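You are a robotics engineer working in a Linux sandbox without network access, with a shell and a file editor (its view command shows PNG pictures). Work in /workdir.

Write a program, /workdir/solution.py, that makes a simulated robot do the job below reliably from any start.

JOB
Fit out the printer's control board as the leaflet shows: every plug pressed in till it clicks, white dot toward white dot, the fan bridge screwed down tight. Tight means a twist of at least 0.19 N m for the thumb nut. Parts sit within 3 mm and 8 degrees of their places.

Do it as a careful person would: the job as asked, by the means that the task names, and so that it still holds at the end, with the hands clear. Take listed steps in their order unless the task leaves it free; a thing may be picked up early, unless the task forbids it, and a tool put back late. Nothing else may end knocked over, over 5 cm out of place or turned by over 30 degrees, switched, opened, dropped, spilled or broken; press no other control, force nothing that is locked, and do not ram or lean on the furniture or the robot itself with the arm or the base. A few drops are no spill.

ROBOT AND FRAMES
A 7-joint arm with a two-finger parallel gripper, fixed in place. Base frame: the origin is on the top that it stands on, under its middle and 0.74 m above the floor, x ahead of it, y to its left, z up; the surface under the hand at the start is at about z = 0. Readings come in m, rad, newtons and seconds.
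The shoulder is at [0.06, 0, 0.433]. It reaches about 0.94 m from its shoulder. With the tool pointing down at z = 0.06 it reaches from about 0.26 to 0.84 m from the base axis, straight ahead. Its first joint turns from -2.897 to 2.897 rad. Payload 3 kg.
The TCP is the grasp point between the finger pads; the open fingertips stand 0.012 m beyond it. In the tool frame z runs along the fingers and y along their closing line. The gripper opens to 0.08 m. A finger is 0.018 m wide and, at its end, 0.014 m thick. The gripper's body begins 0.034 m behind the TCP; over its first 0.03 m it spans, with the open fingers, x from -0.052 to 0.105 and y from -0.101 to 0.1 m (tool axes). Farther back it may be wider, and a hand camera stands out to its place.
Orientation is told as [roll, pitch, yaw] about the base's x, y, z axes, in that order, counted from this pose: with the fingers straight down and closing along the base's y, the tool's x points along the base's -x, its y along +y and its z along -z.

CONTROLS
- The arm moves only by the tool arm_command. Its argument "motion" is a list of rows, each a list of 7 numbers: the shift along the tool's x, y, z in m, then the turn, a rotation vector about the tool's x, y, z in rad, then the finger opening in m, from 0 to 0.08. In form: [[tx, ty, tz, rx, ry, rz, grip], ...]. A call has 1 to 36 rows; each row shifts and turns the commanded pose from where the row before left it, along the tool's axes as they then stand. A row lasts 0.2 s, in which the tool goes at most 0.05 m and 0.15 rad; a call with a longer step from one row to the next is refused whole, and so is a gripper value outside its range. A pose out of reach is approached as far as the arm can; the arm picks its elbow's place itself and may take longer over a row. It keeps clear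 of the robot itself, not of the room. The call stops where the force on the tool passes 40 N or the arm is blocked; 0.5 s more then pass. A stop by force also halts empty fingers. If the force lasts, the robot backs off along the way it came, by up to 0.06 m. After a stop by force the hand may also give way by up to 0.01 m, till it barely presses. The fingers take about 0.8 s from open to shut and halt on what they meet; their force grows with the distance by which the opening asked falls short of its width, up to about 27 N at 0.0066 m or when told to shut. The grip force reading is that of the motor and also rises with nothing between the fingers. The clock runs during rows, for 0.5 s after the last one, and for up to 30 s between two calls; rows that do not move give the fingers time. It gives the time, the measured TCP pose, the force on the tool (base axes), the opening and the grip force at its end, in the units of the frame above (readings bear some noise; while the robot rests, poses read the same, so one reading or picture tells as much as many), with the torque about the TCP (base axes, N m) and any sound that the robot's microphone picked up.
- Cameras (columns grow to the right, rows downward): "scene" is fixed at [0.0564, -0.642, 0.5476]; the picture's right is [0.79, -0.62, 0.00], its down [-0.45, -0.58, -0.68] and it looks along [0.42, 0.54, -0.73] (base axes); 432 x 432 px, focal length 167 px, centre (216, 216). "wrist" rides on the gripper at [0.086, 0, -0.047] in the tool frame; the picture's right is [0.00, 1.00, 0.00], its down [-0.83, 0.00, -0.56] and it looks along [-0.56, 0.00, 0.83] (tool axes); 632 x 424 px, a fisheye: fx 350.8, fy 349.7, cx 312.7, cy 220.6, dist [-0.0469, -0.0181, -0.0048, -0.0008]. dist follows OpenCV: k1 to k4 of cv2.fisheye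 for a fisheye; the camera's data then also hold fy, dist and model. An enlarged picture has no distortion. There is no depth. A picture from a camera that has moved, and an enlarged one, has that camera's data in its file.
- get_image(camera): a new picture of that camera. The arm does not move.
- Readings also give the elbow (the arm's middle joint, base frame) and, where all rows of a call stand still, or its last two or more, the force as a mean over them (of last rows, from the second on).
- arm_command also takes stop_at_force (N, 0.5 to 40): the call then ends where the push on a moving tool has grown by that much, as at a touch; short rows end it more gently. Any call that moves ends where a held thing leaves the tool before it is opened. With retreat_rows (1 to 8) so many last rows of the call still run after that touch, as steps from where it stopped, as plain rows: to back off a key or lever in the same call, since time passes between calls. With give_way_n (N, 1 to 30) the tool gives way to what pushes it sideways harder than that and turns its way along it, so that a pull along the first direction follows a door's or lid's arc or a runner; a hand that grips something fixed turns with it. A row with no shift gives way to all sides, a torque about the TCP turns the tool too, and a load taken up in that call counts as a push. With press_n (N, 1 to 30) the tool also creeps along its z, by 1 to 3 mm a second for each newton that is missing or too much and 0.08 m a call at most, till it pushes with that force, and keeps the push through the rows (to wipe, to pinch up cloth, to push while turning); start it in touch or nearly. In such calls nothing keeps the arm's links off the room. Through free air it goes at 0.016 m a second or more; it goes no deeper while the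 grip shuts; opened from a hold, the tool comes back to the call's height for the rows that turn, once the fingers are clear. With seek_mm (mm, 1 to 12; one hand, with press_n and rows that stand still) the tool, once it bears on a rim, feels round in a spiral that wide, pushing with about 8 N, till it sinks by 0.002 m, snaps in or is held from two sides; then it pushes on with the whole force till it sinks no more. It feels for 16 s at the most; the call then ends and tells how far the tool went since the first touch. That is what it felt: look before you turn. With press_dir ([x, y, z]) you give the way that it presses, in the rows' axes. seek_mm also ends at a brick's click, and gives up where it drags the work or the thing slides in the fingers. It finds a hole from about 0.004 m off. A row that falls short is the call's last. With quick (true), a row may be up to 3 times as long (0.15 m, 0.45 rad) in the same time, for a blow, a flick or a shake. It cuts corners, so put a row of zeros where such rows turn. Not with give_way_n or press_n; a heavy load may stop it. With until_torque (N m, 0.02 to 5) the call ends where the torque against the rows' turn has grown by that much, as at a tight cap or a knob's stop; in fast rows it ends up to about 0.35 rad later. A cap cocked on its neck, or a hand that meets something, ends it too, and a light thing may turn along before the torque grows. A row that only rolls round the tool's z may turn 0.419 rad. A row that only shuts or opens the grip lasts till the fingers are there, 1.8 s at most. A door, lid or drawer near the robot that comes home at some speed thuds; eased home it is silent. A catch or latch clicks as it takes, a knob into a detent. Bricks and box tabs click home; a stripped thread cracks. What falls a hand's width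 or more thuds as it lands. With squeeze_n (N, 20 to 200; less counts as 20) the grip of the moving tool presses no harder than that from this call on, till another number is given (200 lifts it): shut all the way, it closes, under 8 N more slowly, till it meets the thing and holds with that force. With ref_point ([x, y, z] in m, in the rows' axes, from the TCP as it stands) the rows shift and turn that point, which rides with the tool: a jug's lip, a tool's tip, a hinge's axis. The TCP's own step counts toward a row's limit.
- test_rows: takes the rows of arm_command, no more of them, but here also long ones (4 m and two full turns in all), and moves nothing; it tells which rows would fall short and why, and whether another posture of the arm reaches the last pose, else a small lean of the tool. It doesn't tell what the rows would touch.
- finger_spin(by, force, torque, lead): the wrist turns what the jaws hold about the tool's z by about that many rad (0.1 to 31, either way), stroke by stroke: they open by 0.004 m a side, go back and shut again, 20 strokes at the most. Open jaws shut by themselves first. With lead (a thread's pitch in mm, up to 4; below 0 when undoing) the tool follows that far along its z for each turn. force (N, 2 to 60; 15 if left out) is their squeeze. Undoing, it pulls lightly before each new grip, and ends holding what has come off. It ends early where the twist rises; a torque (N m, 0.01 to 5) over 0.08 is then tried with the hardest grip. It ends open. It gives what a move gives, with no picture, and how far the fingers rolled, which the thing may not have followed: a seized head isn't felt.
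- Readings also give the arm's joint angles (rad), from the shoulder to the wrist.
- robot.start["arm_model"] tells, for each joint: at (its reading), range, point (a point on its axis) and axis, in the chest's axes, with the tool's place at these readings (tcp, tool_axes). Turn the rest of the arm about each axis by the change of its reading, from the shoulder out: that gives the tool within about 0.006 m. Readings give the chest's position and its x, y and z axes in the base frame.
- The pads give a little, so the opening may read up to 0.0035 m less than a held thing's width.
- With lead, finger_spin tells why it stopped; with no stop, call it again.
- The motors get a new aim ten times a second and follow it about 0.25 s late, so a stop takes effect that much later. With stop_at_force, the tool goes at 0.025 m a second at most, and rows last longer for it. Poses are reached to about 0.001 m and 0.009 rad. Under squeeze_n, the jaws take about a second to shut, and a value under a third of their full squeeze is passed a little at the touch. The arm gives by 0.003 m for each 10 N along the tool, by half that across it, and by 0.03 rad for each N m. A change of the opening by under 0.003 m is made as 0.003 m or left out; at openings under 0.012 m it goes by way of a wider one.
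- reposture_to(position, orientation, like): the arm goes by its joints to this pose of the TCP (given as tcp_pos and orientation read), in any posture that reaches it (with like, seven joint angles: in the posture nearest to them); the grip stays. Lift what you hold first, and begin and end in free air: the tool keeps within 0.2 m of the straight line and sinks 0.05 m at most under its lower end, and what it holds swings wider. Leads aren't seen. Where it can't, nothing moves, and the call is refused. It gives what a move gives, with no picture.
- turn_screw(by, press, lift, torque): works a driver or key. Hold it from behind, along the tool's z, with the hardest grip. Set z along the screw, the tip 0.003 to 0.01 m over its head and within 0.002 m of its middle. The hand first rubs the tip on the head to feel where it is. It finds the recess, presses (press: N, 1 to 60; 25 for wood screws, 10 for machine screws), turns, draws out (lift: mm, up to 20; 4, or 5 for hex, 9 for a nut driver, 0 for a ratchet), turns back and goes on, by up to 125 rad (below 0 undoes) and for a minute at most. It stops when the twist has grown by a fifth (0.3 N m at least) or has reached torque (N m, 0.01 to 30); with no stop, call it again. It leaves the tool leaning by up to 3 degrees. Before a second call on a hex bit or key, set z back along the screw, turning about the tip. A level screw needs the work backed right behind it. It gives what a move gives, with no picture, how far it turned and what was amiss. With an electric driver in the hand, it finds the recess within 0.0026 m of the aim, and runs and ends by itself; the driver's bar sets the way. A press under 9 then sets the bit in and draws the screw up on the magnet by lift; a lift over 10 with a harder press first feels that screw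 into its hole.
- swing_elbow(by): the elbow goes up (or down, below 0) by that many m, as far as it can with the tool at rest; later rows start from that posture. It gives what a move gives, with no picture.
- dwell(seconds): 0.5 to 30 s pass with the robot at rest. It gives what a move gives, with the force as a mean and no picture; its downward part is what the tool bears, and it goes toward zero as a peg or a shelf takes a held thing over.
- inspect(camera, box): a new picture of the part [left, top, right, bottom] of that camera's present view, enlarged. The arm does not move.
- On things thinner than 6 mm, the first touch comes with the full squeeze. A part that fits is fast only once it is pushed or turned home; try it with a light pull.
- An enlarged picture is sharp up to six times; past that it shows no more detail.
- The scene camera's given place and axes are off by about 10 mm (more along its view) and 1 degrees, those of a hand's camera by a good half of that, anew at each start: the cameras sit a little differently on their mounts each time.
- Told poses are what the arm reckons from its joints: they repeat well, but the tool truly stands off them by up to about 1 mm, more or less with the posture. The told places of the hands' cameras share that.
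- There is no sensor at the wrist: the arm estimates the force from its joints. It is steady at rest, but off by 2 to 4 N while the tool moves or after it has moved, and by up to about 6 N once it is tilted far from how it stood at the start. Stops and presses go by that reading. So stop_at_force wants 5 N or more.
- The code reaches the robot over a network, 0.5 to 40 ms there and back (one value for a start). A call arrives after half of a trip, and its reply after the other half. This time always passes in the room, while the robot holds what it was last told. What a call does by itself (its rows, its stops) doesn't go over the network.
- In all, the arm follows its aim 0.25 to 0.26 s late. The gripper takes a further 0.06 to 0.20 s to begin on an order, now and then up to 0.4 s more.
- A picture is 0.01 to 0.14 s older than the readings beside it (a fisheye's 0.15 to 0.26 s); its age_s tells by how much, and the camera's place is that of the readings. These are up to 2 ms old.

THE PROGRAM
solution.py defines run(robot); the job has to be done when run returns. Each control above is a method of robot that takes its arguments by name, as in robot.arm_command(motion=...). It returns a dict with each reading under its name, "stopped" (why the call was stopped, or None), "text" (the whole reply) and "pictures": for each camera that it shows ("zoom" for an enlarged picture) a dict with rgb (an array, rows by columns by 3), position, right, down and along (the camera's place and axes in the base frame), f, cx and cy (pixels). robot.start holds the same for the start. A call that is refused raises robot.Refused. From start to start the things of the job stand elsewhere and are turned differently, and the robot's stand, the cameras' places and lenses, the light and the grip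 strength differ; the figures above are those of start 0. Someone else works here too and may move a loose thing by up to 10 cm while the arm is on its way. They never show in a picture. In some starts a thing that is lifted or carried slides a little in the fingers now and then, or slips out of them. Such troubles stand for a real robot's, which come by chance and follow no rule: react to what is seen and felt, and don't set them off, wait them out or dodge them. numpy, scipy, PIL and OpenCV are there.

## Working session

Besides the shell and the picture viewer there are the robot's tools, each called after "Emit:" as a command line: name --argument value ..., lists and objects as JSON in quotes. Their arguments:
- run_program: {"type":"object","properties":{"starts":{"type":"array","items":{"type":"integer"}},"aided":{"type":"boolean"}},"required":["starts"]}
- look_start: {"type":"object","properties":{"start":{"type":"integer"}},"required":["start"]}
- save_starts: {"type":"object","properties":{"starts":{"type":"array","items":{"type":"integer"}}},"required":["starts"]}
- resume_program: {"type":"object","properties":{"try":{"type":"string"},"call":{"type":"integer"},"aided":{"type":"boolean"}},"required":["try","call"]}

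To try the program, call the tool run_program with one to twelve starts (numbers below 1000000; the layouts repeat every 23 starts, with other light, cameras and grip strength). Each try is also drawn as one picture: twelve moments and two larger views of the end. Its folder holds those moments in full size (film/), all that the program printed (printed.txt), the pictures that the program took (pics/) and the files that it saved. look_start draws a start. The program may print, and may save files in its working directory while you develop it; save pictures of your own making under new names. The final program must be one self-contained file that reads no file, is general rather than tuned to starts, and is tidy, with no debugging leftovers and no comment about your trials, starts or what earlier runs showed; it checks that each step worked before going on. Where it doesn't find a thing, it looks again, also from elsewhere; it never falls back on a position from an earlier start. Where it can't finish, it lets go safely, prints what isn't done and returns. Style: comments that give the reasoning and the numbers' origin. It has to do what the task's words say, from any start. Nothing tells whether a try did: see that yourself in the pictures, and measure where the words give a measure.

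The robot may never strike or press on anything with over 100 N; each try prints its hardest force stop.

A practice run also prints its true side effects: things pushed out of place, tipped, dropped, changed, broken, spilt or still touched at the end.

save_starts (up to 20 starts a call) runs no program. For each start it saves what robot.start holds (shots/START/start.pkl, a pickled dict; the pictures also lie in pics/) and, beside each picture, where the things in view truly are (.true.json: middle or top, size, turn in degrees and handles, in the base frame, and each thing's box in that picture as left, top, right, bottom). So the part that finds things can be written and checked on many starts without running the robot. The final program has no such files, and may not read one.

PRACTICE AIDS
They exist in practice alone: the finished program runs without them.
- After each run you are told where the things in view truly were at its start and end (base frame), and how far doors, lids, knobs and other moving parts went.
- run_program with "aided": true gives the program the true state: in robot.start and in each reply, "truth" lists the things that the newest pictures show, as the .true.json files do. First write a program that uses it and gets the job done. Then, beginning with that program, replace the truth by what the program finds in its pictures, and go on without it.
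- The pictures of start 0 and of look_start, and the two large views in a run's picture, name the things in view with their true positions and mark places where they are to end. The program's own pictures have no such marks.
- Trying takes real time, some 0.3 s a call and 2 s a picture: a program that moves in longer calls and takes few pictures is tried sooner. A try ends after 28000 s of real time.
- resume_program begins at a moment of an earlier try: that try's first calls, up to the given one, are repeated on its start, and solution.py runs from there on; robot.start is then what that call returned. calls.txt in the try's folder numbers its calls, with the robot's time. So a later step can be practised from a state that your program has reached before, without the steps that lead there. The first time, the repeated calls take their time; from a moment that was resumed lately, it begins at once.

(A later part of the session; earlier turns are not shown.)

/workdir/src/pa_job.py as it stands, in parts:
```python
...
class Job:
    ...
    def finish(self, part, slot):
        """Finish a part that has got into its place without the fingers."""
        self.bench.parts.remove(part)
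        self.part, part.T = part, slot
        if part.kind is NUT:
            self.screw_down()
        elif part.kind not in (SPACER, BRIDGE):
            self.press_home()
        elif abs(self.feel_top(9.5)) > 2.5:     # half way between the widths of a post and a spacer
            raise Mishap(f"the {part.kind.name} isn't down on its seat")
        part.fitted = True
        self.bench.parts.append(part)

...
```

```bash
cd /workdir && cat src/p8_bench.py
```

```text
# ----------------------------------------------------------------------------------------------
# What is known about the bench, and looking for it
# ----------------------------------------------------------------------------------------------

UNSEEN_ROOM = np.array([box((-2000, -2000, 0), (2000, 2000, 275))])    # nothing tops the leaflet
STAND_SHAPE = Shape([("black", block(450, 356, 72, 103, -75, 46)), ("black", block(400, 280, 0, 72, -100, 45)),
                     ("white", block(230, 170, 103, 440, 25))], 500)
# Places in the board's frame that are well clear of the table's edge and of the wall.
WORK_AREA = np.array([(x, y, -BOARD_TOP) for x in range(-440, 441, 20) for y in range(-320, 161, 20)])
LOOKOUTS = ((0, -10), (0, -230), (-280, -200), (-280, 60), (280, 60), (280, -200), (0, 120))
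UPRIGHT = np.diag([0, 0, 1e3, 1e8, 1e8, 0])     # a fit's weight that keeps a thing flat on the table


class Part:
    def __init__(self, kind, T, rating=1.0):
        self.kind, self.T, self.rating, self.fitted = kind, T, rating, False
        self.moves = 0      # how often it has been set on the table

    @property
    def middle(self):
        return apply(self.T, self.kind.shape.middle)

    @property
    def boxes(self):
        return placed(self.kind.boxes, self.T)


def ball(centre, radius):
    return centre + radius * sphere(20)


def surroundings(kind, T, margin):
    """Points round a part, that far from it."""
    corners = list(itertools.product(*zip(kind.shape.low, kind.shape.high)))
    return np.vstack([ball(corner, margin) for corner in apply(T, corners)])


def hidden_share(points, eye, screens):
    hidden = [shape.hides(apply(inverse(T), points), apply(inverse(T), eye)) for shape, T in screens]
    return np.any(hidden, axis=0).mean()


def straight_down(along):
    """A liking for cameras that look straight down, the picture's long side in this direction."""
    return lambda camera: 30 * (1 + camera[2, 2]) - 3 * abs(camera[:3, 0] @ along)


class Bench:
    def __init__(self, arm):
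        self.arm = arm
        self.board = self.leaflet = None
        self.holders = []           # (shape, boxes, pose)
        self.parts = []
        self.board_looks = []       # (told camera pose, points on the board, the same as that camera saw them)
        self.tcp_looks = []         # the TCP as the camera saw it
        self.bare = np.zeros(len(WORK_AREA))    # how much bare table has been seen round each place
        self.failed_grips = []      # tool poses
        arm.obstacles = self.obstacles

    def fixtures(self):
        """Boxes of all that is not a part."""
        if self.leaflet is None:
            return np.vstack([UNSEEN_ROOM, STAND])
        return np.vstack([TABLE, STAND, placed(np.vstack([BOARD_BOXES, WALL]), self.board),
                          placed(LEAFLET_BOXES, self.leaflet), *[placed(boxes, T) for _, boxes, T in self.holders]])

    def obstacles(self, but=()):
        return np.vstack([self.fixtures(), *[part.boxes for part in self.parts if part not in but]])

    def screens(self):
        return [(STAND_SHAPE, np.eye(4))] + ([] if self.leaflet is None else [(LEAFLET, self.leaflet)])

    def picture(self, points=None):
        view = self.arm.picture(points)
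        return self.annotated(view) if self.leaflet is not None else view

    def annotated(self, view):
        """Tell a view what hides parts, and where the bench has a part's colour."""
        view.screens = view.screens[:1] + self.screens()
        pcb, white = view.shadow(PCB, self.board, 2), view.shadow(PLATE, self.board, 2)
        for shape, _, T in self.holders:
            white |= view.shadow(shape, T, 2)
        green = view.smooth[..., 1]
        if pcb.any():       # the green plugs are brighter than the circuit board, but not than their sockets
            view.backdrop["green"] = pcb & (green < 1.4 * np.median(green[pcb])) | view.shadow(TERMINALS, self.board, 2)
        view.backdrop["white"] = white
        return view

    def look_at(self, point, distance, dislike=lambda camera: 0.0):
        """Bring the wrist camera to where it has a free sight of the point from that far."""
        arm, obstacles, options = self.arm, self.obstacles(), []
        body, ring = arm.body(), point + stack((circle(15, sides=4), 0))
        for yaw, pitch, roll in itertools.product(range(0, 360, 20), (34, 17, 0, -15), (0, -25, 25)):
            R = about(Z, yaw) @ about(X, roll) @ about(Y, pitch) @ FINGERS_DOWN
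            T = pose(R, point - R @ apply(CAMERA, distance * Z))
            if gap(placed(body, T), obstacles) >= 25:
                posture, cost = arm.best_posture(T, obstacles)
                if posture is not None:
                    cost += 12 * hidden_share(ring, apply(T, CAMERA[:3, 3]), self.screens()) + abs(roll) / 80
                    options.append((cost + dislike(T @ CAMERA), T, posture))
        for _, T, posture in sorted(options, key=lambda option: option[0])[:6]:
            path = arm.route(arm.joints, posture)
            if path:
                with contextlib.suppress(Mishap):
                    return arm.follow(path, T)
        raise NoWay("there is no place to look from")

    def neighbours(self, part):
        return [(other.kind.shape, other.T) for other in self.parts if other is not part]

    def hidden(self, part, T, tool):
        """How much of a part at the pose T other things hide from the camera, with the hand at `tool`."""
        points = apply(T, part.kind.shape.points[::len(part.kind.shape.points) // 30])
        screens = [*self.screens(), *self.neighbours(part), (BOARD, self.board)]
        return hidden_share(points, apply(tool, CAMERA[:3, 3]), screens)

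    def look_closely(self, part):
        self.look_at(part.middle, 300 if part.kind is BRIDGE else 170,
                     lambda camera: 12 * self.hidden(part, part.T, camera @ inverse(CAMERA)))

    def match_board(self, guesses, doubt):
        """Fit the board within `doubt` mm of one of the guesses, in a new picture: (pose or None, picture)."""
        view = self.picture(apply(guesses[0], rim(236, 156, 0, 2)))
        view.screens += [(part.kind.shape, guesses[0] @ inverse(self.board) @ part.T)
                         for part in self.parts if part.fitted]
        guesses = [slide(BOARD, slide(BOARD, T, view, doubt, doubt), view, 3) for T in guesses]
        T, score = max((fit(BOARD, T, view, (2, 1.5, 1, 0.7, 0.5, 0.4, 0.3, 0.2, 0.2)) for T in guesses),
                       key=lambda result: result[1])
        DEBUG("board", view, _board=T, score=score, step=step_between(guesses[0], T)[:3])
        return T if score > 0.33 else None, view

    def measure_board(self, guesses, doubt):
        """Add a look at the board to those that fix the camera's mount; False if it doesn't show."""
        T, view = self.match_board(guesses, doubt)
        if T is None:
            return False
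        points = BOARD.points[shown_edges(BOARD, T, view)]
        points = points[np.linspace(0, len(points) - 1, 16).astype(int)]
        self.board_looks.append((view.told, points, apply(inverse(view.T) @ T, points)))
        self.board = T
        self.solve_mount()
        return True

    def check_board(self):
        """Look for the board anew, in case it has been moved; gives a wide picture of it."""
        self.look_at(self.board[:3, 3], 330, straight_down(self.board[:3, 0]))
        wide = self.picture()
        T = level(sight_board([wide], self.board[:3, 3], 130)[0], BOARD_TOP)
        T = T if T[:3, 0] @ self.board[:3, 0] > 0 else T @ pose(about(Z, 180))
        T = self.match_board([T, self.board], 8)[0]
        if T is not None and (norm(step_between(self.board, T)[:2]) > 1.5 or apart(level(T), self.board)[1] > 0.7):
            for part in self.parts:
                part.T = level(T, BOARD_TOP) @ inverse(self.board) @ part.T if part.fitted else part.T
            self.board = level(T, BOARD_TOP)
        return self.annotated(wide)

    def measure_pads(self):
        """See where the fingers stand from the camera; unlike the board, this is free of the arm's errors."""
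        pads, tool = pad_shape(self.arm.grip), self.arm.pose
        view = self.arm.picture(apply(tool, 1.15 * pads.corners))
        view.screens = []
        T, score = fit(pads, slide(pads, tool, view, 3, 3), view, FINE, (tool, np.diag([0, 0, 0, 1e4, 1e6, 1e4])))
        DEBUG("pads", view, score=score, off=(inverse(tool) @ T)[:3, 3])
        if score > 0.4 and apart(T, tool)[0] < 3:
            self.tcp_looks.append(apply(inverse(view.T), T[:3, 3]))
            self.solve_mount()

    def solve_mount(self):
        """The camera's mount and the board's pose that best agree with all looks at the board and the pads."""
        flat = level(self.board, BOARD_TOP)

        def unpack(z):
            return pose(turn(z[3:6] / 1000), z[:3]), nudged(flat, np.r_[z[6:9], 0, 0, z[9] / 1000])

        def misfit(z):
            mount, board = unpack(z)
            # Far pictures count for less. The last terms hold the mount and the board's height
            # to what is known of them beforehand.
            errors = [(apply(told @ mount, seen) - apply(board, points)).ravel() * 200 / norm(seen.mean(0))
                      for told, points, seen in self.board_looks]
            errors += [apply(CAMERA @ mount, tcp) * 15 for tcp in self.tcp_looks]
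            return np.concatenate([*errors, z[:3] / 4, z[3:6] / 8, z[8:9] * 3])

        result = least_squares(misfit, np.ones(10), diff_step=1e-3)
        DEBUG("mount", x=result.x, rms=np.sqrt((result.fun ** 2).mean()))
        self.arm.mount, self.board = unpack(result.x)

    def first_sights(self):
        """Wide pictures that may show the board: those of the start, then others with the hand turned round."""
        yield [View(picture) for picture in self.arm.robot.start["pictures"].values()]
        ahead = self.arm.aim
        for a in (-70, -140, 70, 140):
            self.arm.line(ahead @ pose(about(Z, a)))
            yield [self.picture()]

    def find_board(self):
        """Find the board roughly, then exactly from straight above; gives the wide picture from there."""
        for views in self.first_sights():
            rough = [sight_board([view], np.array([300, 0]), np.array([500, 700]))[::-1] for view in views]
            for T in [T for score, T in best_first(rough) if score > 0.4]:
                with contextlib.suppress(Mishap):
                    self.look_at(T[:3, 3], 440, straight_down(T[:3, 0]))
                    view = self.picture()
                    T, score = sight_board([view], T[:3, 3], 250)
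                    T = level(T, BOARD_TOP)
                    if score > 0.4 and self.measure_board([T, T @ pose(about(Z, 180))], 21):
                        view.remount(self.arm.mount)
                        return view
        raise Mishap("the board is nowhere to be seen")

    def calibrate(self):
        """See the board from different sides, as the camera sits a little askew on its mount."""
        for x in (0, -40, 40, 0):
            def sameness(camera):
                return -min(apart(camera, told)[1] + 1.5 * angle_between(camera[:3, 2], told[:3, 2])
                            for told, _, _ in self.board_looks) / 30
            self.look_at(apply(self.board, (x, 0, 0)), 200, sameness)
            self.measure_board([self.board], 24 if len(self.board_looks) < 3 else 8)
        self.measure_pads()

    def floor_at(self, points):
        """Height of the table, tray, board or fitted bridge under each point."""
        slabs = [(self.board, (129, 87), 4), (self.board, (110, 70), BOARD_TOP)]
        slabs += [(T, (94, 64), 6) for _, _, T in self.holders]
        slabs += [(part.T, (w / 2, d / 2), part.T[2, 3] + top) for part in self.parts
                  if part.fitted and part.kind is BRIDGE for w, d, _, top, _ in BRIDGE.blocks]
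        return np.max([z * (abs(apply(inverse(T), points)[..., :2]) < half).all(-1) for T, half, z in slabs], axis=0)

    def settled(self, kind, T, eye, most):
        """T moved along the line of sight, which a picture tells least about, till the part rests on something.

        On the bare table the height is sure; elsewhere the part is lowered by at most so much.
        """
        floors = self.floor_at(apply(T, 1.2 * kind.shape.corners))
        if np.ptp(floors) == 0 and T[2, 2] > 0.997:
            T = level(T, T[2, 3])
        sight = unit(apply(T, kind.shape.middle) - eye)
        shifts = np.arange(-12, most + 3 * (floors.max() == 0), 0.2)[:, None] * sight
        points = apply(T, kind.shape.points) + shifts[:, None]
        misfit = abs((points[..., 2] - self.floor_at(points)).min(1)) + 0.3 * norm(shifts, axis=1)
        return shifted(T, shifts[misfit.argmin()])

    def note_bare_table(self, view):
        """Remember the places that a wide picture shows to be bare table."""
        spots = apply(self.board, WORK_AREA)[:, None] + stack((circle(36, sides=12), 0), (circle(18, sides=6), 0))
        self.bare = np.maximum(self.bare, (view.votes(spots, "table") > 0).mean(1))

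    def bare_spots(self, part, toward, least):
        """Free places in easy reach, at least that far from a part: first those that are on its way."""
        spots, things = apply(self.board, WORK_AREA) * [1, 1, 0], self.obstacles(but=[part])[len(TABLE):]
        away, reach = norm(spots - part.middle, axis=1), norm((spots - SHOULDER)[:, :2], axis=1)
        costs = away + norm(spots - toward, axis=1) + 600 * (1 - self.bare) + 4 * np.maximum(abs(reach - 510) - 110, 0)
        costs[(away < least) | (abs(reach - 510) > 200)] = math.inf
        while np.isfinite(costs).any():
            spot = spots[costs.argmin()]
            costs[costs.argmin()] = math.inf
            # Room for the fingers all round it, and for the hand's body above.
            room = np.array([box(spot, spot + 60 * Z, 42), box(spot + (-80, -80, 65), spot + (80, 80, 150))])
            if gap(room, things, 1) > 0:
                costs[norm(spots - spot, axis=1) < 35] = math.inf
                yield spot

    def blobs(self, view):
        """Patches of the parts' colours in a wide picture that no known thing explains: (colour, place, mm2)."""
        trays, free = view.backdrop["white"], view.open.copy()
        for part in self.parts:
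            free &= ~view.shadow(part.kind.shape, part.T, 3)
        ground = (view.masks["table"] | trays).astype(np.float32)
        # Things on the floor or on a shelf aren't surrounded by the table.
        on_table = cv2.blur(ground * free, (61, 61)) > 0.4 * cv2.blur(free.astype(np.float32), (61, 61))
        masks, found = dict(view.masks), []
        for colour, bench, least in (("green", view.backdrop.get("green", trays), 3),
                                     ("white", trays & ~view.shadow(PCB, self.board), 4),
                                     ("black", view.shadow(PLATE, self.board, 4), 4)):
            mask = (masks[colour] & ~bench).astype(np.uint8)
            masks[colour] = cv2.morphologyEx(mask, cv2.MORPH_OPEN, np.ones((least, least)))
        for colour in [*dict.fromkeys(kind.main for kind in KINDS), "black"]:
            mask = cv2.morphologyEx(masks[colour].astype(np.uint8), cv2.MORPH_CLOSE, np.ones((3, 3)))
            _, _, stats, centres = cv2.connectedComponentsWithStats(mask * free)
            for pixels, centre in zip(stats[1:, cv2.CC_STAT_AREA], centres[1:]):
                point = view.on_level(centre, 12)
                point = view.on_level(centre, 9 + self.floor_at(point))
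                distance = norm(point - view.eye)
                area = pixels * (distance / view.f[0]) ** 2
                least, most = (110, 900) if colour in ("white", "black") else (30, 9000)
                if (pixels > 8 and least < area < most and distance < 1.6 * view.eye[2] and norm(point[:2]) < 1050
                        and on_table[int(centre[1]), int(centre[0])]):
                    found.append((colour, point, area))
        return found

    def loose(self, kind=None):
        return [part for part in self.parts if not part.fitted and kind in (None, part.kind)]

    def missing(self, kind):
        return sum(part.kind is kind for part in self.parts) < sum(step[0] is kind for step in STEPS)

    def scan(self, wide, wanted=None):
        """Bring the list of loose parts up to date from a wide picture, with a close-up of each new patch.

        With a kind `wanted`, any patch at all is tried for that kind.
        """
        self.note_bare_table(wide)
        for part in self.loose():
            place = wide.shadow(part.kind.shape, part.T, 1)
            if wide.shows(ball(part.middle, part.kind.radius), 20).all() and wide.open[place].all():
                if wide.masks["table"][place].mean() > 0.8:
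                    print("gone", part.kind.name, part.middle)  # DEBUG
                    self.parts.remove(part)
        DEBUG("scan", wide, blobs=[f"{c} {p[:2].round()} {a:.0f}" for c, p, a in self.blobs(wide)])
        known = list(self.parts)
        self.examine_pockets(wide)
        for colour, point, area in sorted(self.blobs(wide), key=lambda blob: not wanted or blob[0] != wanted.main):
            if any(gap(part.boxes, box(point, point)[None]) < 8 for part in self.parts if part not in known):
                continue
            if wanted and self.missing(wanted) and self.floor_at(point) < BOARD_TOP and wanted is not BRIDGE:
                self.examine({colour, wanted.main}, point)
            elif colour == "orange" and area > 800 and self.examine_bridge(wide, point):
                continue
            elif colour != "black" and (colour != "white" or self.missing(SPACER)):
                self.examine({colour}, point)

    def identify(self, colours, view, point):
        """The best match among the small parts of these colours: (rating, pose, kind)."""
        return best_first((*recognise(kind, view, point, self.floor_at(point)), kind)
                          for kind in KINDS if kind.main in colours and kind is not BRIDGE)[0]

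    def add(self, part):
        """List a part, unless a surer one takes up its place; gives whether it was listed."""
        rivals = [other for other in self.parts if gap(part.boxes, other.boxes) < -4]
        if any(other.fitted or other.rating > part.rating for other in rivals):
            return False
        self.parts = [other for other in self.parts if other not in rivals] + [part]
        return True

    def examine(self, colours, point):
        view = self.picture(ball(point, 36))
        rating, T, kind = self.identify(colours, view, point)
        DEBUG("examine", view, kind, T, ratings=[rating])
        if rating > (1.15 if self.floor_at(point) >= BOARD_TOP else 0.95):      # the board is full of edges
            self.add(Part(kind, plain_pose(kind, self.settled(kind, T, view.eye, 12)), rating))

    def examine_place(self, kind, slot, depth):
        """The part that has fallen into or onto this place on the board, where a wide picture may miss it; or None."""
        self.look_closely(Part(kind, slot))
        view = self.picture(surroundings(kind, slot, 18))
        view.screens += [(BOARD, self.board)] + [(part.kind.shape, part.T) for part in self.parts if part.fitted]
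        heights = (0, NUT_SEAT - POST_TOP if kind is NUT else min(depth, 10))
        guesses = [slide(kind.shape, shifted(slot, height * Z), view, 4) for height in heights]
        rating, T = best_first(rated_fit(kind, guess, view, COARSE + FINE, (0.3, 20)) for guess in guesses)[0]
        DEBUG("inplace", view, kind, T, ratings=[rating], off=step_between(slot, T)[:3])
        part = Part(kind, T, rating + 1)
        return part if rating > 1.1 and self.add(part) else None

    def look_over(self, place, distance, along, wanted=None):
        """Scan the table round a place in the board's frame, if the camera can get there."""
        with contextlib.suppress(Mishap):
            self.look_at(apply(self.board, (*place, 0)), distance, straight_down(self.board[:3, :3] @ along))
            self.scan(self.picture(), wanted)

    def search(self, kind):
        """Look over the table from one place after another till a loose part of this kind is known."""
        for distance, along in ((330, Y), (230, X)):
            for place in LOOKOUTS:
                if self.loose(kind):
                    return
                self.look_over(place, distance, along, kind)
            if not self.loose(kind):    # it may have been taken for another part of its colour
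                self.parts = [part for part in self.parts if part.fitted or part.kind.main != kind.main]

    def examine_pockets(self, wide):
        """The two tall plugs show little from above, so their pockets in the tray are tried directly."""
        tray = self.holders[-1][2]
        for kind, place in ((RADIO, (70, 35, 6)), (STICK, (46, -35, 6))):
            middle = apply(tray, place) + 20 * Z
            if len(self.holders) < 2 or not self.missing(kind) or not wide.shows(ball(middle, 20), 20).all():
                continue
            view = self.picture(ball(middle, 36))
            guesses = [slide(kind.shape, tray @ pose(about(Z, a), place), view, 4) for a in (0, 180)]
            rating, T = best_first(rated_fit(kind, T, view, FINE, (20, 2000)) for T in guesses)[0]
            DEBUG("pocket", view, kind, T, ratings=[rating])
            if rating > 0.8:
                self.add(Part(kind, T, 2))

    def refit(self, part):
        """Measure a part anew from near by; False if it isn't there."""
        kind = part.kind
        view = self.picture(surroundings(kind, part.T, 18))
        view.screens += self.neighbours(part)
        rating, T = rated_fit(kind, slide(kind.shape, part.T, view, 6), view, COARSE + FINE)
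        rating, T = right_way_round(kind, rating, T, view)
        first = rating  # DEBUG
        if (rating < 1.35 or mark_seen(kind, T, view) < 0) and kind is not BRIDGE:
            rating, T, kind = best_first([(rating + 0.02, T, kind), self.identify({kind.main}, view, part.middle)])[0]
        DEBUG("refit", view, kind, T, ratings=[first, rating], dot=mark_seen(kind, T, view), change=step_between(part.T, T) * [1, 1, 1, 57, 57, 57], settle=(self.settled(kind, T, view.eye, 4) - T)[2, 3])
        self.parts.remove(part)
        same = kind is part.kind
        part.kind, part.rating, part.T = kind, rating + 1, plain_pose(kind, self.settled(kind, T, view.eye, 1.5))
        return rating > 0.95 and self.add(part) and same

    def examine_bridge(self, wide, point):
        floor = self.floor_at(point)
        for z in (floor, floor + 25, floor + POST_TOP) if floor else (0,):      # it may lie on the plugs or the posts
            ends = np.vstack([rim(34, 38, z + 4, 3) + x * X for x in (-90, 90)])
            tests = [(ends, "orange", 1), (rim(120, 32, z + 14), "black", 0.5), (rim(230, 54, z + 4), "orange", -0.5)]
            T = shifted(place_flat([wide], tests, (*(point[:2] - 110), 0), (*(point[:2] + 110), 180))[0], z * Z)
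            view = self.picture(apply(T, rim(250, 70, 0, 2)))
            rating, T = rated_fit(BRIDGE, slide(BRIDGE.shape, T, view, 6), view, (3, 2, 2) + COARSE + FINE[:3])
            DEBUG("bridge", view, BRIDGE, T, ratings=[rating])
            if rating > 1.1:
                return self.add(Part(BRIDGE, T, rating))
        return False

    def survey(self):
        self.arm.grip = WIDE
        self.arm.shift(max(0, 390 - self.arm.pose[2, 3]) * Z, 45)      # the hand may start just over the leaflet
        views = [self.find_board()]
        self.leaflet = sight_leaflet(views, self.board)[0]
        self.calibrate()
        views[0].remount(self.arm.mount)
        for side, (shape, boxes) in ((-1, DRIVER_HOLDER), (1, PLUG_HOLDER)):
            self.look_at(apply(self.board, (side * 210, -60, 0)), 440, straight_down(self.board[:3, 1]))
            views.append(self.arm.picture())
            self.leaflet = sight_leaflet(views, self.board)[0]
            wide = copy.copy(views[-1])
            wide.open = wide.open & ~np.any([wide.shadow(*screen, 3) for screen in self.screens()], axis=0)
            T = sight_holder([views[0], wide], self.board, side)[0]
            view = self.picture(apply(T, rim(200, 140, 0, 2)))
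            self.holders.append((shape, boxes, fit(shape, T, view, (2, 1.5, 1, 0.7, 0.5, 0.4), (T, UPRIGHT))[0]))
            self.scan(self.annotated(wide))
        for place in LOOKOUTS:      # a part that isn't known could be knocked
            if any(map(self.missing, KINDS)):
                self.look_over(place, 330, X)
```

```bash
cd /workdir && sed -n 172,245p src/pa_job.py
```

```text
    def let_go(self, opening):
        self.arm.set_grip(min(opening, 80))
        self.arm.load, self.in_hand = np.zeros((0, 16)), None
        self.rise()

    # Fitting a part

    def sight_place(self, view):
        """The board's pose as a picture from beside the held part has it, or None if it doesn't show there."""
        bench = self.bench
        fitted = [part for part in bench.parts if part.fitted]
        if self.part.kind is NUT:       # the bridge hides the board, and stands for it
            shape, T = next((BRIDGE.shape, part.T) for part in fitted if part.kind is BRIDGE)
        else:
            shape, T = BOARD, bench.board
        view.screens += [(part.kind.shape, part.T) for part in fitted + [self.part] if part.kind.shape is not shape]
        seen, score = fit(shape, slide(shape, T, view, 3), view, FINE, (T, np.diag([1, 1, 3, 1e5, 1e5, 1e5])))
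        DEBUG("place", view, self.part.kind, self.part.T, _board=seen @ inverse(T) @ bench.board, score=score, board=step_between(T, seen) * [1, 1, 1, 57, 57, 57])
        return seen @ inverse(T) @ bench.board if score > 0.36 and apart(seen, T)[0] < 4 else None

    def hand_room(self, move, depth):
        """The hand's gap to everything when the part, as it now sits in the fingers, is half way in."""
        return gap(placed(HAND, shifted(move.goal, depth / 2 * Z) @ inverse(self.in_hand)), self.bench.obstacles())

    def line_up(self, move, depth):
        """Hold the part squarely over its place, judged from pictures that show both; gives the tool's pose at home."""
        arm, bench = self.arm, self.bench
        place, board = inverse(bench.board) @ move.goal, bench.board
        home = move.goal @ inverse(self.in_hand)
        arm.line(arm.over(home))
        for height in (depth + 9, depth + 3):
            # Each correction goes with a step down, as the joints stick in moves of a millimetre.
            if arm.feel(shifted(home, height * Z)) > 3:
                raise Mishap("something is in the way over the board")
            view = self.see_held(ball(move.goal[:3, 3], 36))
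            if self.hand_room(move, depth) < -2:        # more than the boxes' padding
                raise Mishap(f"the {self.part.kind.name} has slid in the fingers")
            sighted = None if view is None else self.sight_place(view)
            board = board if sighted is None else sighted
            true_home = board @ place @ inverse(self.in_hand)
            DEBUG("lineup", room=self.hand_room(move, depth), off=step_between(arm.pose, shifted(true_home, height * Z)) * [1, 1, 1, 57, 57, 57], lag=step_between(arm.pose, arm.aim) * [1, 1, 1, 57, 57, 57])
            home = nudged(true_home, 0.5 * step_between(arm.pose, arm.aim) * [1, 1, 0, 1, 1, 1])
        if board is bench.board and self.part.kind in (SPACER, BRIDGE, NUT):    # no click tells that these are right
            raise Mishap("the board isn't where it was")
        return home

    def fit_part(self, planner, move, depth):
        arm, part, kind = self.arm, self.part, self.part.kind
        self.carry(move)
        if self.see_held() is None:
            raise Mishap(f"the {kind.name} can't be made out in the fingers")
        distance, angle = apart(move.grasp, inverse(self.in_hand))
        if distance > 3 or angle > 6 or self.hand_room(move, depth) < 0:
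            move.grasp, move.goal_posture = inverse(self.in_hand), None
            if not planner.can_fit(move, depth / 2):
                raise Mishap(f"the {kind.name} has slid in the fingers")
            self.carry(move)
        home = self.line_up(move, depth)
        arm.heard, hold = "", arm.width
        left = arm.feel(shifted(home, -2 * Z), 1.5) - 2
        DEBUG("enter", left=left, off=step_between(home, arm.pose)[:3], force=arm.force, heard=arm.heard)
        if arm.width < hold - 3:        # the fingers have shut on a post or a socket
            self.let_go(hold)
            raise Mishap(f"the {kind.name} is gone from the fingers")
        if left > depth + 5:
            raise Mishap("something is in the way over the board")
        part.T = level(move.goal, planner.slot[2, 3])
        if kind is NUT:
            self.start_thread()
            self.screw_down()
        elif kind in (SPACER, BRIDGE):
            self.slip_on(home, left)
        else:
            self.plug_in(move, home, depth, left)
```

```bash
cd /workdir && cat src/p7_arm.py && cat dev/build.py
```

```text
# ----------------------------------------------------------------------------------------------
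# Moving the arm and taking pictures
# ----------------------------------------------------------------------------------------------

CAMERA = pose(turn((-0.4682, -0.4686, 1.5196)), (85.8, -0.23, -46.6))    # as told, in the tool frame
CARRY_HEIGHT = 68   # under the hand and its load: the posts, the tallest things on the board, reach 55
TOUCH = 7.0         # N; the force reading is off by up to 4 N in motion
GIVE = 0.33         # mm by which the arm gives for each newton
WIDE = 60           # an opening through which the camera sees what is under the hand
SHARPEST = 6.0      # enlargement beyond which no more detail shows


class Mishap(Exception):
    """A step did not work out; the caller looks at what is there now and plans again."""


class NoWay(Mishap):
    """There is no clear way to a pose."""


class Lost(Mishap):
    """A part can't be found, or can't be got at."""


class Arm:
    def __init__(self, robot):
        self.robot = robot
        self.reading = robot.start
        self.aim = self.pose                # the commanded pose, from which rows count
        self.grip = min(self.width, 80)     # the commanded opening
        self.load = np.zeros((0, 16))       # boxes of what is held, in the tool frame
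        self.mount = np.eye(4)
        self.heard = ""
        self.obstacles = lambda: np.vstack([TABLE, STAND])
        self.wide = View(robot.start["pictures"]["wrist"])

    @property
    def pose(self):
        roll, pitch, yaw = self.reading["orientation"]
        return pose(turn(yaw * Z) @ turn(pitch * Y) @ turn(roll * X) @ FINGERS_DOWN,
                    1000 * np.array(self.reading["tcp_pos"]))

    @property
    def joints(self):
        return np.array(self.reading["joint angles"])

    @property
    def width(self):
        return 1000 * self.reading["width"]

    @property
    def force(self):
        return np.array(self.reading["contact_force"])

    @property
    def clicked(self):
        return "snap" in self.heard

    def call(self, control, **arguments):
        """Run a control that moves; gives why it stopped early, or None."""
        try:
            self.reading = getattr(self.robot, control)(**arguments)
        except self.robot.Refused as refusal:
            self.aim = self.pose
            raise NoWay(f"the robot refused: {refusal}") from None
        self.heard += str(self.reading.get("heard") or "")
        stopped = self.reading["stopped"]
        if stopped:
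            self.aim = self.pose
            if "left the tool" in stopped:
                raise Mishap(stopped)
        return stopped

    def line(self, goal, step=25.0, **options):
        """Move straight to the pose `goal`, by at most `step` mm or degrees a row."""
        distance, angle = apart(self.aim, goal)
        n = min(36, max(1, math.ceil(distance / step), math.ceil(angle / min(step, 7))))
        shift = (goal[:3, 3] - self.aim[:3, 3]) / n
        spin = turn_vector(self.aim[:3, :3].T @ goal[:3, :3]) / n
        rows = [[*(shift @ self.aim[:3, :3] @ turn(i * spin) / 1000), *spin, self.grip / 1000] for i in range(n)]
        self.aim = goal
        stopped = self.call("arm_command", motion=np.array(rows).tolist(), **options)
        if apart(self.pose, self.aim)[0] > 4 + GIVE * norm(self.force):
            self.aim, stopped = self.pose, "the arm fell short"
        return stopped

    def shift(self, by, step=25.0, **options):
        return self.line(shifted(self.aim, by), step, **options)

    def feel(self, goal, step=4.0):
        """Move to `goal`, or till something is touched; gives the height left. A stop is tried twice."""
        for _ in range(2):
            if not self.line(goal, step, stop_at_force=TOUCH) or self.pose[2, 3] < goal[2, 3] + 4:
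                break
            step = min(step, 2.0)
        return self.pose[2, 3] - goal[2, 3]

    def press(self, force, **options):
        """Press straight down with that force for two seconds."""
        if not self.rest(10, press_n=force, press_dir=(-self.aim[2, :3]).tolist(), **options):
            self.aim = shifted(self.pose, -GIVE * self.force[2] * Z)

    def over(self, tool):
        """The pose over `tool` at which the hand and its load pass over all parts."""
        return lifted(tool, max(CARRY_HEIGHT - lowest(placed(self.body(), tool), Z), 12))

    def rest(self, rows=1, **options):
        return self.call("arm_command", motion=[[0, 0, 0, 0, 0, 0, float(self.grip) / 1000]] * rows, **options)

    def set_grip(self, opening):
        if abs(opening - self.grip) > 0.1:
            self.grip = opening
            self.rest()

    def open_wide(self, *tools):
        """Open the fingers, so that the camera sees between them, as far as there is room here and at these poses."""
        obstacles = self.obstacles()
        for opening in (WIDE, 48, 36, 24):
            if all(gap(placed(fingers(opening), T), obstacles) > 1 for T in (self.pose, *tools)):
                break
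        self.set_grip(opening)

    def body(self):
        """Boxes of all that rides with the tool."""
        return np.vstack([HAND, fingers(max(self.grip, self.width)), self.load])

    def best_posture(self, T, obstacles, near=None, pull=0.25):
        """The easiest posture for T whose forearm is clear, and its cost; or (None, inf)."""
        # The robot keeps the camera and the block opposite to it this far from its trunk.
        if any(gap(piece[None], TRUNK, least) < least for piece, least in zip(placed(OUTRIGGERS, T), (27, 22.5))):
            return None, math.inf
        options = postures(T)
        near = self.joints if near is None else near
        costs = strain(options) + pull * norm(options - near, axis=1)
        for i in np.argsort(costs)[:40:8]:
            if gap(forearm(options[i])[1], obstacles, 5) > 0:
                return options[i], costs[i]
        return None, math.inf

    def _leg_ok(self, a, b, body, obstacles, room):
        """Whether the joint-space line from a to b is clear and stays near the tool's straight line."""
        n = max(3, math.ceil(abs(b - a).max() / 0.05))
        start, end = forward(a)[0][:3, 3], forward(b)[0][:3, 3]
        for share in sorted(np.arange(1, n + 1) / n, key=lambda s: (s * 4) % 1):
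            T, links = forearm(a + share * (b - a))
            bulge = norm(T[:3, 3] - start - share * (end - start))
            sag = min(start[2], end[2]) - T[2, 3]
            # The robot allows 200 and 50; less is wanted with a load, and near the table.
            if bulge > (70 if len(self.load) else 150) or sag > (40 if T[2, 3] > 110 else 8):
                return False
            if gap(np.vstack([placed(body, T), links]), obstacles, room) < room:
                return False
        return True

    def _legs(self, a, b, check, depth):
        """Postures that lead from a to b, halving the way and pulling its middle onto the line."""
        if check(a, b):
            return [b]
        if depth == 0:
            return None
        middle = (a + b) / 2
        ends = np.array([forward(q)[0][:3, 3] - SHOULDER for q in (a, b)])
        point = ends.mean(0)
        point[:2] *= max(1, min(norm(ends[:, :2], axis=1).mean(), 330) / norm(point[:2]))   # round the trunk
        options = postures(pose(forward(middle)[0][:3, :3], point + SHOULDER + 5 * depth * Z))
        if len(options) and abs(options - middle).max(1).min() < 0.8:
            middle = options[norm(options - middle, axis=1).argmin()]
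        first = self._legs(a, middle, check, depth - 1)
        second = first and self._legs(middle, b, check, depth - 1)
        return first + second if second else None

    def route(self, start, goal):
        """The lowest clear list of postures from `start` to `goal`, over the top of all parts; or None."""
        body, obstacles = self.body(), self.obstacles()

        def room(q):
            T, links = forearm(q)
            return gap(np.vstack([placed(body, T), links]), obstacles)

        def raised(q, height):
            T = forward(q)[0]
            out = (T[:3, 3] - SHOULDER) * [1, 1, 0]
            rise = max(0, height - lowest(placed(body, T), Z))
            inward = np.clip(norm(out) - np.clip(norm(out), 350, 650), -rise, rise) * min(1, height / 200)
            options = postures(shifted(T, rise * Z - inward * unit(out)))
            return options[norm(options - q, axis=1).argmin()] if rise > 4 and len(options) else q

        if room(goal) < -3:         # more than the boxes' padding
            return None
        for height, depth in ((CARRY_HEIGHT, 3), (110, 2), (170, 3), (260, 3), (380, 3)):
            stops, path = [start, raised(start, height), raised(goal, height), goal], []
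            for a, b in zip(stops, stops[1:]):
                if a is not b:
                    least = min(room(a), room(b))
                    least = min(8, 0.6 * least, least) - 1
                    legs = self._legs(a, b, lambda p, q: self._leg_ok(p, q, body, obstacles, least), depth)
                    if legs is None:
                        break
                    path += legs
            else:
                return path
        return None

    def travel(self, goal, like):
        """Go to the pose `goal` through free air, in a posture as much like this one as can be got to."""
        options = postures(goal)
        for i in np.argsort(norm(options - like, axis=1))[:48:6]:
            path = self.route(self.joints, options[i])
            if path:
                return self.follow(path, goal)
        raise NoWay("there is no clear way to the next pose")

    def hover(self, tool, posture):
        """Bring the hand over a pose, from where it can go down to it in this posture."""
        self.travel(self.over(tool), posture)

    def follow(self, path, goal):
        """Go through these postures to `goal`. Long turns go in legs, and a load in short ones, which are slower."""
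        stops = [self.joints]
        for q in path:
            length = apart(forward(stops[-1])[0], forward(q)[0])[0] if len(self.load) else 0
            n = 1 + int(max(length / 75, abs(q - stops[-1]).max() / 1.4))
            stops += list(np.linspace(stops[-1], q, n + 1)[1:])
        for q in stops[1:]:
            self.reposture(q, goal if q is stops[-1] else forward(q)[0])

    def reposture(self, q, T, halvings=2):
        """Go by the joints to the posture q, which has the tool at T; where that is refused, by halves or by rows."""
        R, self.aim = T[:3, :3] @ FINGERS_DOWN, T
        angles = [math.atan2(R[2, 1], R[2, 2]), -math.asin(np.clip(R[2, 0], -1, 1)), math.atan2(R[1, 0], R[0, 0])]
        try:
            stopped = self.call("reposture_to", position=(T[:3, 3] / 1000).tolist(), orientation=angles,
                                like=q.tolist())
        except NoWay:
            if halvings:
                middle = (self.joints + q) / 2
                self.reposture(middle, forward(middle)[0], halvings - 1)
                return self.reposture(q, T, halvings - 1)
            stopped = self.line(T, 15, stop_at_force=2 * TOUCH)
        if stopped:
            raise Mishap(stopped)

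    def sight(self, tool=None):
        """The wrist camera at this tool pose, as a view that is good for its geometry only."""
        view = copy.copy(self.wide)
        view.told = (self.pose if tool is None else tool) @ CAMERA
        view.remount(self.mount)
        return view

    def picture(self, points=None):
        """The wrist camera's whole picture, or an enlarged one that takes in these points."""
        if points is None:
            picture = self.robot.get_image(camera="wrist")["pictures"]["wrist"]
        else:
            pixels, size = self.sight().project(points), self.wide.size
            middle = np.clip((pixels.min(0) + pixels.max(0)) / 2, 20, size - 20)
            half = max(np.ptp(pixels, axis=0).max() / 2, 0.42 * size[0] / SHARPEST)
            window = np.r_[np.maximum(middle - half, 0), np.minimum(middle + half, size)].round().astype(int)
            picture = self.robot.inspect(camera="wrist", box=window.tolist())["pictures"]["zoom"]
        view = View(picture, self.mount, self.wide.gains)
        view.truth = self.robot.truth  # DEBUG
        view.screens = [(finger_shape(round(self.width)), self.pose)]
        return view
"""build.py final|dev -> /workdir/solution.py"""
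import sys,glob,re,shutil
if sys.argv[1]=='dev': shutil.copy('/workdir/dev/sol_dev.py','/workdir/solution.py'); sys.exit()
if sys.argv[1]=='resume':   # resume RUNDIR CALL NSTEPS
    s=open('/workdir/dev/sol_dev.py').read().replace("job=j); return j",f'''job=j)
        restore(j,{sys.argv[2]!r},{sys.argv[3]}); lib.STEPS_ALL=lib.STEPS
        def work():
            for step in STEPS[j.done:j.done+{sys.argv[4]}]:
                j.do_step(*step); j.done+=1; DEBUG('DONE',kind=step[0],t=j.arm.reading['t'])
        j.work=work; return j''').replace("robot=Rec(robot);",f"l=pickle.load(open('/workdir/runs/{sys.argv[2]}/rec.pkl','rb')); robot=Rec(robot); robot.start={{**robot.start,'pictures':{{k:P_(l,k) for k in l[2]['pictures']}}}};")
    open('/workdir/solution.py','w').write(s); sys.exit()
parts=[open(f).read().strip('\n') for f in sorted(glob.glob('/workdir/src/p*.py'))]
s='\n\n\n'.join(parts)+'\n'
s=''.join(l for l in s.splitlines(True) if not l.lstrip().startswith('DEBUG(') and not l.rstrip().endswith('# DEBUG'))
assert 'DEBUG' not in s; compile(s,'solution.py','exec')
open(sys.argv[2] if len(sys.argv)>2 else '/workdir/solution.py','w').write(s); print(s.count('\n'),'lines')
```

```bash
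cd /workdir && sed -i 's/self.feel_top(9.5)) > 2.5:     # half/self.feel_top(11)) > 2.5:      # half/' src/pa_job.py && grep -n "feel_top(11" src/pa_job.py; cat dev/sol_dev.py; echo ------; cat dev/sol_sweep.py; echo -----; cat dev/lib.py; ls runs | tail -30
```

```text
257:        elif abs(self.feel_top(11)) > 2.5:      # half way between the widths of a post and a spacer
import sys,time,traceback; sys.path.insert(0,'/workdir/dev')
import lib
from lib import *
def run(robot):
    out=sys.stdout; sys.stdout=open('log.txt','w'); t0=time.time()
    robot=Rec(robot); J=lib.Job; jobs=[]
    def make(r):
        j=J(r); jobs.append(j); lib._dbg.update(on=True,robot=robot,arm=j.arm,job=j); return j
    lib.Job=make
    try: lib.run(robot)
    except Exception: traceback.print_exc(file=sys.stdout); print('CRASH')
    try: audit(robot,jobs[0])
    except Exception: traceback.print_exc(file=sys.stdout)
    print('END done',jobs[0].done,'real',round(time.time()-t0),'cpu',round(time.process_time()),'calls',robot.n)
    sys.stdout.flush(); sys.stdout=out
------
import sys,time,traceback; sys.path.insert(0,'/workdir/dev')
import lib
from lib import *
def run(robot):
    out=sys.stdout; sys.stdout=open('log.txt','w'); t0=time.time()
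    l=pickle.load(open('/workdir/runs/041_start120/rec.pkl','rb')); robot=Rec(robot); robot.start={**robot.start,'pictures':{k:P_(l,k) for k in l[2]['pictures']}}; J=lib.Job; jobs=[]
    def make(r):
        j=J(r); jobs.append(j); lib._dbg.update(on=True,robot=robot,arm=j.arm,job=j)
        restore(j,'041_start120',241); lib.STEPS_ALL=lib.STEPS; j.arm.aim=j.arm.pose; j.arm.grip=j.arm.width
        def work():
            for step in STEPS[j.done:j.done+1]:
                j.do_step(*step); j.done+=1; DEBUG('DONE',kind=step[0],t=j.arm.reading['t'])
        j.work=work; return j
    lib.Job=make
    try: lib.run(robot)
    except Exception: traceback.print_exc(file=sys.stdout); print('CRASH')
    try: audit(robot,jobs[0])
    except Exception: traceback.print_exc(file=sys.stdout)
    print('END done',jobs[0].done,'real',round(time.time()-t0),'cpu',round(time.process_time()),'calls',robot.n)
    sys.stdout.flush(); sys.stdout=out
-----
import os
os.environ["OPENBLAS_NUM_THREADS"]="1"
import sys,glob,pickle,os,time,json
sys.path.insert(0,'/workdir/dev')
for _f in sorted(glob.glob('/workdir/src/p*.py')): exec(compile(open(_f).read(),_f,'exec'))
from mont import mont
np.set_printoptions(suppress=True,linewidth=200,precision=2)
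def draw(view,shape,T,im=None,up=1,col=None):
    if im is None: im=cv2.resize(view.rgb,None,fx=up,fy=up,interpolation=cv2.INTER_CUBIC)
    idx=shown_edges(shape,T,view)
    if len(idx):
        p,a,o,s=match_edges(shape,T,view,idx,0.12)
        for u,q in zip(view.project(p),s):
            cv2.circle(im,tuple(int(v) for v in ((u+.5)*up-.5)*16),14,col or ((255,255,0) if q>.4 else (255,0,0)),-1,cv2.LINE_AA,4)
    return im
def fit_dims(model,par,groups,free,sigmas,spacing=1.0,fixpose=False,verbose=True):
    """groups: list of [T,[views]]; fits poses and named dims"""
    from types import SimpleNamespace as NS
    par=dict(par); par0=dict(par)
    for sg in sigmas:
        sh=mk(model(NS(**par)),spacing); dP=[]
        for k in free:
            c=np.vstack([v for _,v in model(NS(**{**par,k:par[k]+.01}))]); d=(c-sh.corners)/.01
            dP.append(d[sh.ends[:,0]]*(1-sh.share)+d[sh.ends[:,1]]*sh.share)
        dP=np.array(dP); n=len(free); N=n+6*len(groups); H=np.eye(N)*.05; H[:n,:n]+=np.eye(n)*1; g=np.zeros(N); S=[]; E=[]
        for gi,(T,vs) in enumerate(groups):
            for v in vs:
                idx=shown_edges(sh,T,v)
                if not len(idx): continue
                p,a,o,s=match_edges(sh,T,v,idx,sg); S.append(s.mean()); E.append(np.sqrt((s*o*o).sum()/s.sum()))
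                J=np.c_[np.einsum('kij,ij->ik',dP[:,idx],a@T[:3,:3]),a,np.cross(p-T[:3,3],a)]
                ii=np.r_[0:n,n+6*gi:n+6*gi+6]; H[np.ix_(ii,ii)]+=J.T@(J*s[:,None]); g[ii]+=J.T@(s*o)
        d=np.linalg.solve(H,g)
        for i,k in enumerate(free): par[k]+=d[i]
        for gi,G in enumerate(groups): G[0]=nudged(G[0],d[n+6*gi:n+6*gi+6])
    if verbose:
        print('score',np.round(S,2),'rms',np.mean(E).round(3)); print(', '.join('%s=%.2f'%(k,par[k]) for k in par))
    return par,mk(model(NS(**par)),spacing)
M0=pose(turn(np.array([2.9,3.2,-6.0])/1000),[1.95,-2.8,4.7])   # mount of start 0
def tri(obs):
    A=np.zeros((3,3)); b=np.zeros(3)
    for v,u in obs:
        d=v.rays(u); P=np.eye(3)-np.outer(d,d); A+=P; b+=P@v.eye
    return np.linalg.solve(A,b)
def load(run): return pickle.load(open(glob.glob(f'/workdir/runs/{run}*/log.pkl')[0],'rb'))
def pic(path,mount=np.eye(4)):
    c=json.load(open(path[:-4]+'.json')); c['rgb']=cv2.imread(path)[:,:,::-1]; return View(c,mount)

def mk(s,spacing=1.0): return Shape([x for x in s if x[0][0]!='_'],spacing,[(x[0][1:],x[1]) for x in s if x[0][0]=='_'])
class Rec:
    """robot proxy that logs every call (pictures as jpg-free arrays) to log.pkl"""
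    def __init__(s,robot): s.r=robot; s.start=robot.start; s.Refused=robot.Refused; s.f=open('rec.pkl','wb'); s.n=0; s.put('start',{},robot.start); s.t=0
    def put(s,name,kw,r):
        s.truth=r.get("truth") or []
        r=dict(r); r['pictures']={k:{**p,'rgb':cv2.imencode('.jpg',np.ascontiguousarray(p['rgb'][:,:,::-1]),[cv2.IMWRITE_JPEG_QUALITY,96,cv2.IMWRITE_JPEG_SAMPLING_FACTOR,cv2.IMWRITE_JPEG_SAMPLING_FACTOR_444])[1]} for k,p in (r.get('pictures') or {}).items()}
        pickle.dump((name,kw,r),s.f); s.f.flush()
    def __getattr__(s,name):
        def f(**kw):
            t=time.time()
            try: r=getattr(s.r,name)(**kw)
            except s.Refused as e: print('REFUSED',name,kw,'from',_dbg['arm'].joints.tolist(),e,flush=True); raise
            s.t+=time.time()-t; s.n+=1; s.put(name,kw,r); return r
        return f
def rec(run):
    f=open(sorted(glob.glob(f'/workdir/runs/{run}*/rec.pkl'),key=len)[0],'rb'); L=[]
    while True:
        try: L.append(pickle.load(f))
        except EOFError: return L
def P_(l,k=None):
    p=l[2]['pictures']; p=p[k] if k else list(p.values())[-1]
    return {**p,'rgb':cv2.imdecode(p['rgb'],1)[:,:,::-1]}
_dbg={'n':0,'on':False,'robot':None}
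def DEBUG(tag,view=None,kind=None,T=None,**kw):
    n=_dbg['n']=_dbg['n']+1; c=_dbg['robot'].n if _dbg['robot'] else 0
    f=lambda v: np.round(v,2) if not isinstance(v,str) and not (isinstance(v,list) and v and isinstance(v[0],str)) and v is not None else v
    print(f'[{n} c{c}] {tag}',kind.name if kind else '',*(() if T is None else (apply(T,kind.shape.middle).round(1),'up',T[2,:3])),*[f'{k}={f(v)}' for k,v in kw.items() if k[0]!='_' and k not in('point','floor','kinds')],flush=True)
    if _dbg['on'] and tag in('DONE','MISHAP','START'):
        j=_dbg['job']; os.makedirs('state',exist_ok=True); b=j.bench
        pickle.dump(dict(board=b.board,leaflet=b.leaflet,holders=[h[2] for h in b.holders],bare=b.bare,parts=[(p.kind.name,p.T,p.rating,p.fitted,p.moves) for p in b.parts],mount=j.arm.mount,done=j.done,aim=j.arm.aim,grip=j.arm.grip,joints=j.arm.joints,failed=b.failed_grips),open(f'state/{c}.pkl','wb'))
    if _dbg['on'] and view is not None:
        os.makedirs('dbg',exist_ok=True)
        d=dict(tag=tag,kind=kind and kind.name,T=T,kw=kw,jpg=cv2.imencode('.jpg',np.ascontiguousarray(view.rgb[:,:,::-1]),[1,96,cv2.IMWRITE_JPEG_SAMPLING_FACTOR,cv2.IMWRITE_JPEG_SAMPLING_FACTOR_444])[1],cam=view.T,f=view.f,centre=view.centre,dist=view.dist,gains=view.gains,call=c,reading={k:v for k,v in _dbg['arm'].reading.items() if k not in('pictures','arm_model')})
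        pickle.dump(d,open(f'dbg/{n:03d}.pkl','wb'))
def dbg(path):
    d=pickle.load(open(path,'rb')); C=d['cam']
    v=View(dict(rgb=cv2.imdecode(d['jpg'],1)[:,:,::-1],right=C[:3,0],down=C[:3,1],along=C[:3,2],position=C[:3,3]/1000,f=d['f'][0],fy=d['f'][1],cx=d['centre'][0],cy=d['centre'][1],dist=d['dist']),np.eye(4),d['gains'])
    a=Arm.__new__(Arm); a.reading=d['reading']; v.screens=[(finger_shape(round(a.width)),a.pose),(STAND_SHAPE,np.eye(4))]
    d['tool']=a.pose; d['view']=v; d['kind']=KN.get(d['kind']); return d
KN={k.name:k for k in KINDS}
def audit(robot,j):
    """aided runs: where the parts truly are, in the true board's frame"""
    if 'truth' not in robot.start: return
    j.arm.set_grip(60); j.bench.look_at(j.bench.board[:3,3],300,straight_down(j.bench.board[:3,0])); seen={}
    DEBUG('final',j.bench.picture(apply(j.bench.board,rim(236,156,0,2))))
    for x in (-70,70):
        u=j.arm.sight().project(ball(apply(j.bench.board,(x,0,20)),75)); w=np.r_[np.maximum(u.min(0),0),np.minimum(u.max(0),j.arm.wide.size)]
        t=robot.inspect(camera='wrist',box=w.round().astype(int).tolist())['truth']; t=t['things'] if isinstance(t,dict) else t
        for x in t: seen[x['name'],tuple(x['centre'])]=x
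    B=[x for x in seen.values() if 'board' in x['name']]; Bi=inverse(j.bench.board)
    print('AUDIT',' | '.join('%s %s %.0f'%(x['name'][:5],(apply(Bi,np.array(x['centre'])*1000)).round().astype(int).tolist(),(x.get('yaw',0)-heading(j.bench.board[:3,0])+180)%360-180) for x in sorted(seen.values(),key=lambda x:x['name'])))
def restore(j,run,call):
    d=pickle.load(open(f'/workdir/runs/{run}/state/{call}.pkl','rb')); b=j.bench
    b.board,b.leaflet,b.bare,b.failed_grips=d['board'],d['leaflet'],d['bare'],d['failed']; b.holders=[(*H,T) for H,T in zip((DRIVER_HOLDER,PLUG_HOLDER),d['holders'])]; b.parts=[]
    for n,T,r,f,m in d['parts']: P=Part(KN[n],T,r); P.fitted=f; P.moves=m; b.parts.append(P)
    j.arm.mount,j.done,j.arm.aim,j.arm.grip=d['mount'],d['done'],d['aim'],d['grip']; return d
def offline(run,call):
    """a Job in the state saved at that call, with no robot"""
    from types import SimpleNamespace as NS
    l=pickle.load(open(f'/workdir/runs/{run}/rec.pkl','rb')); st=dict(l[2]); st['pictures']={k:P_(l,k) for k in st['pictures']}
    j=Job(NS(start=st)); d=restore(j,run,call); j.arm.reading={**st,'joint angles':d['joints']}; return j
041_start120
042_start120
043_start120
044_start120
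045_start120
046_start124
046_start125
046_start126
046_start127
046_start128
046_start129
046_start130
046_start131
046_start132
046_start133
046_start134
046_start135
047_start136
047_start137
047_start138
047_start139
047_start140
047_start141
047_start142
047_start143
047_start144
047_start145
047_start146
047_start147
048_start138
```

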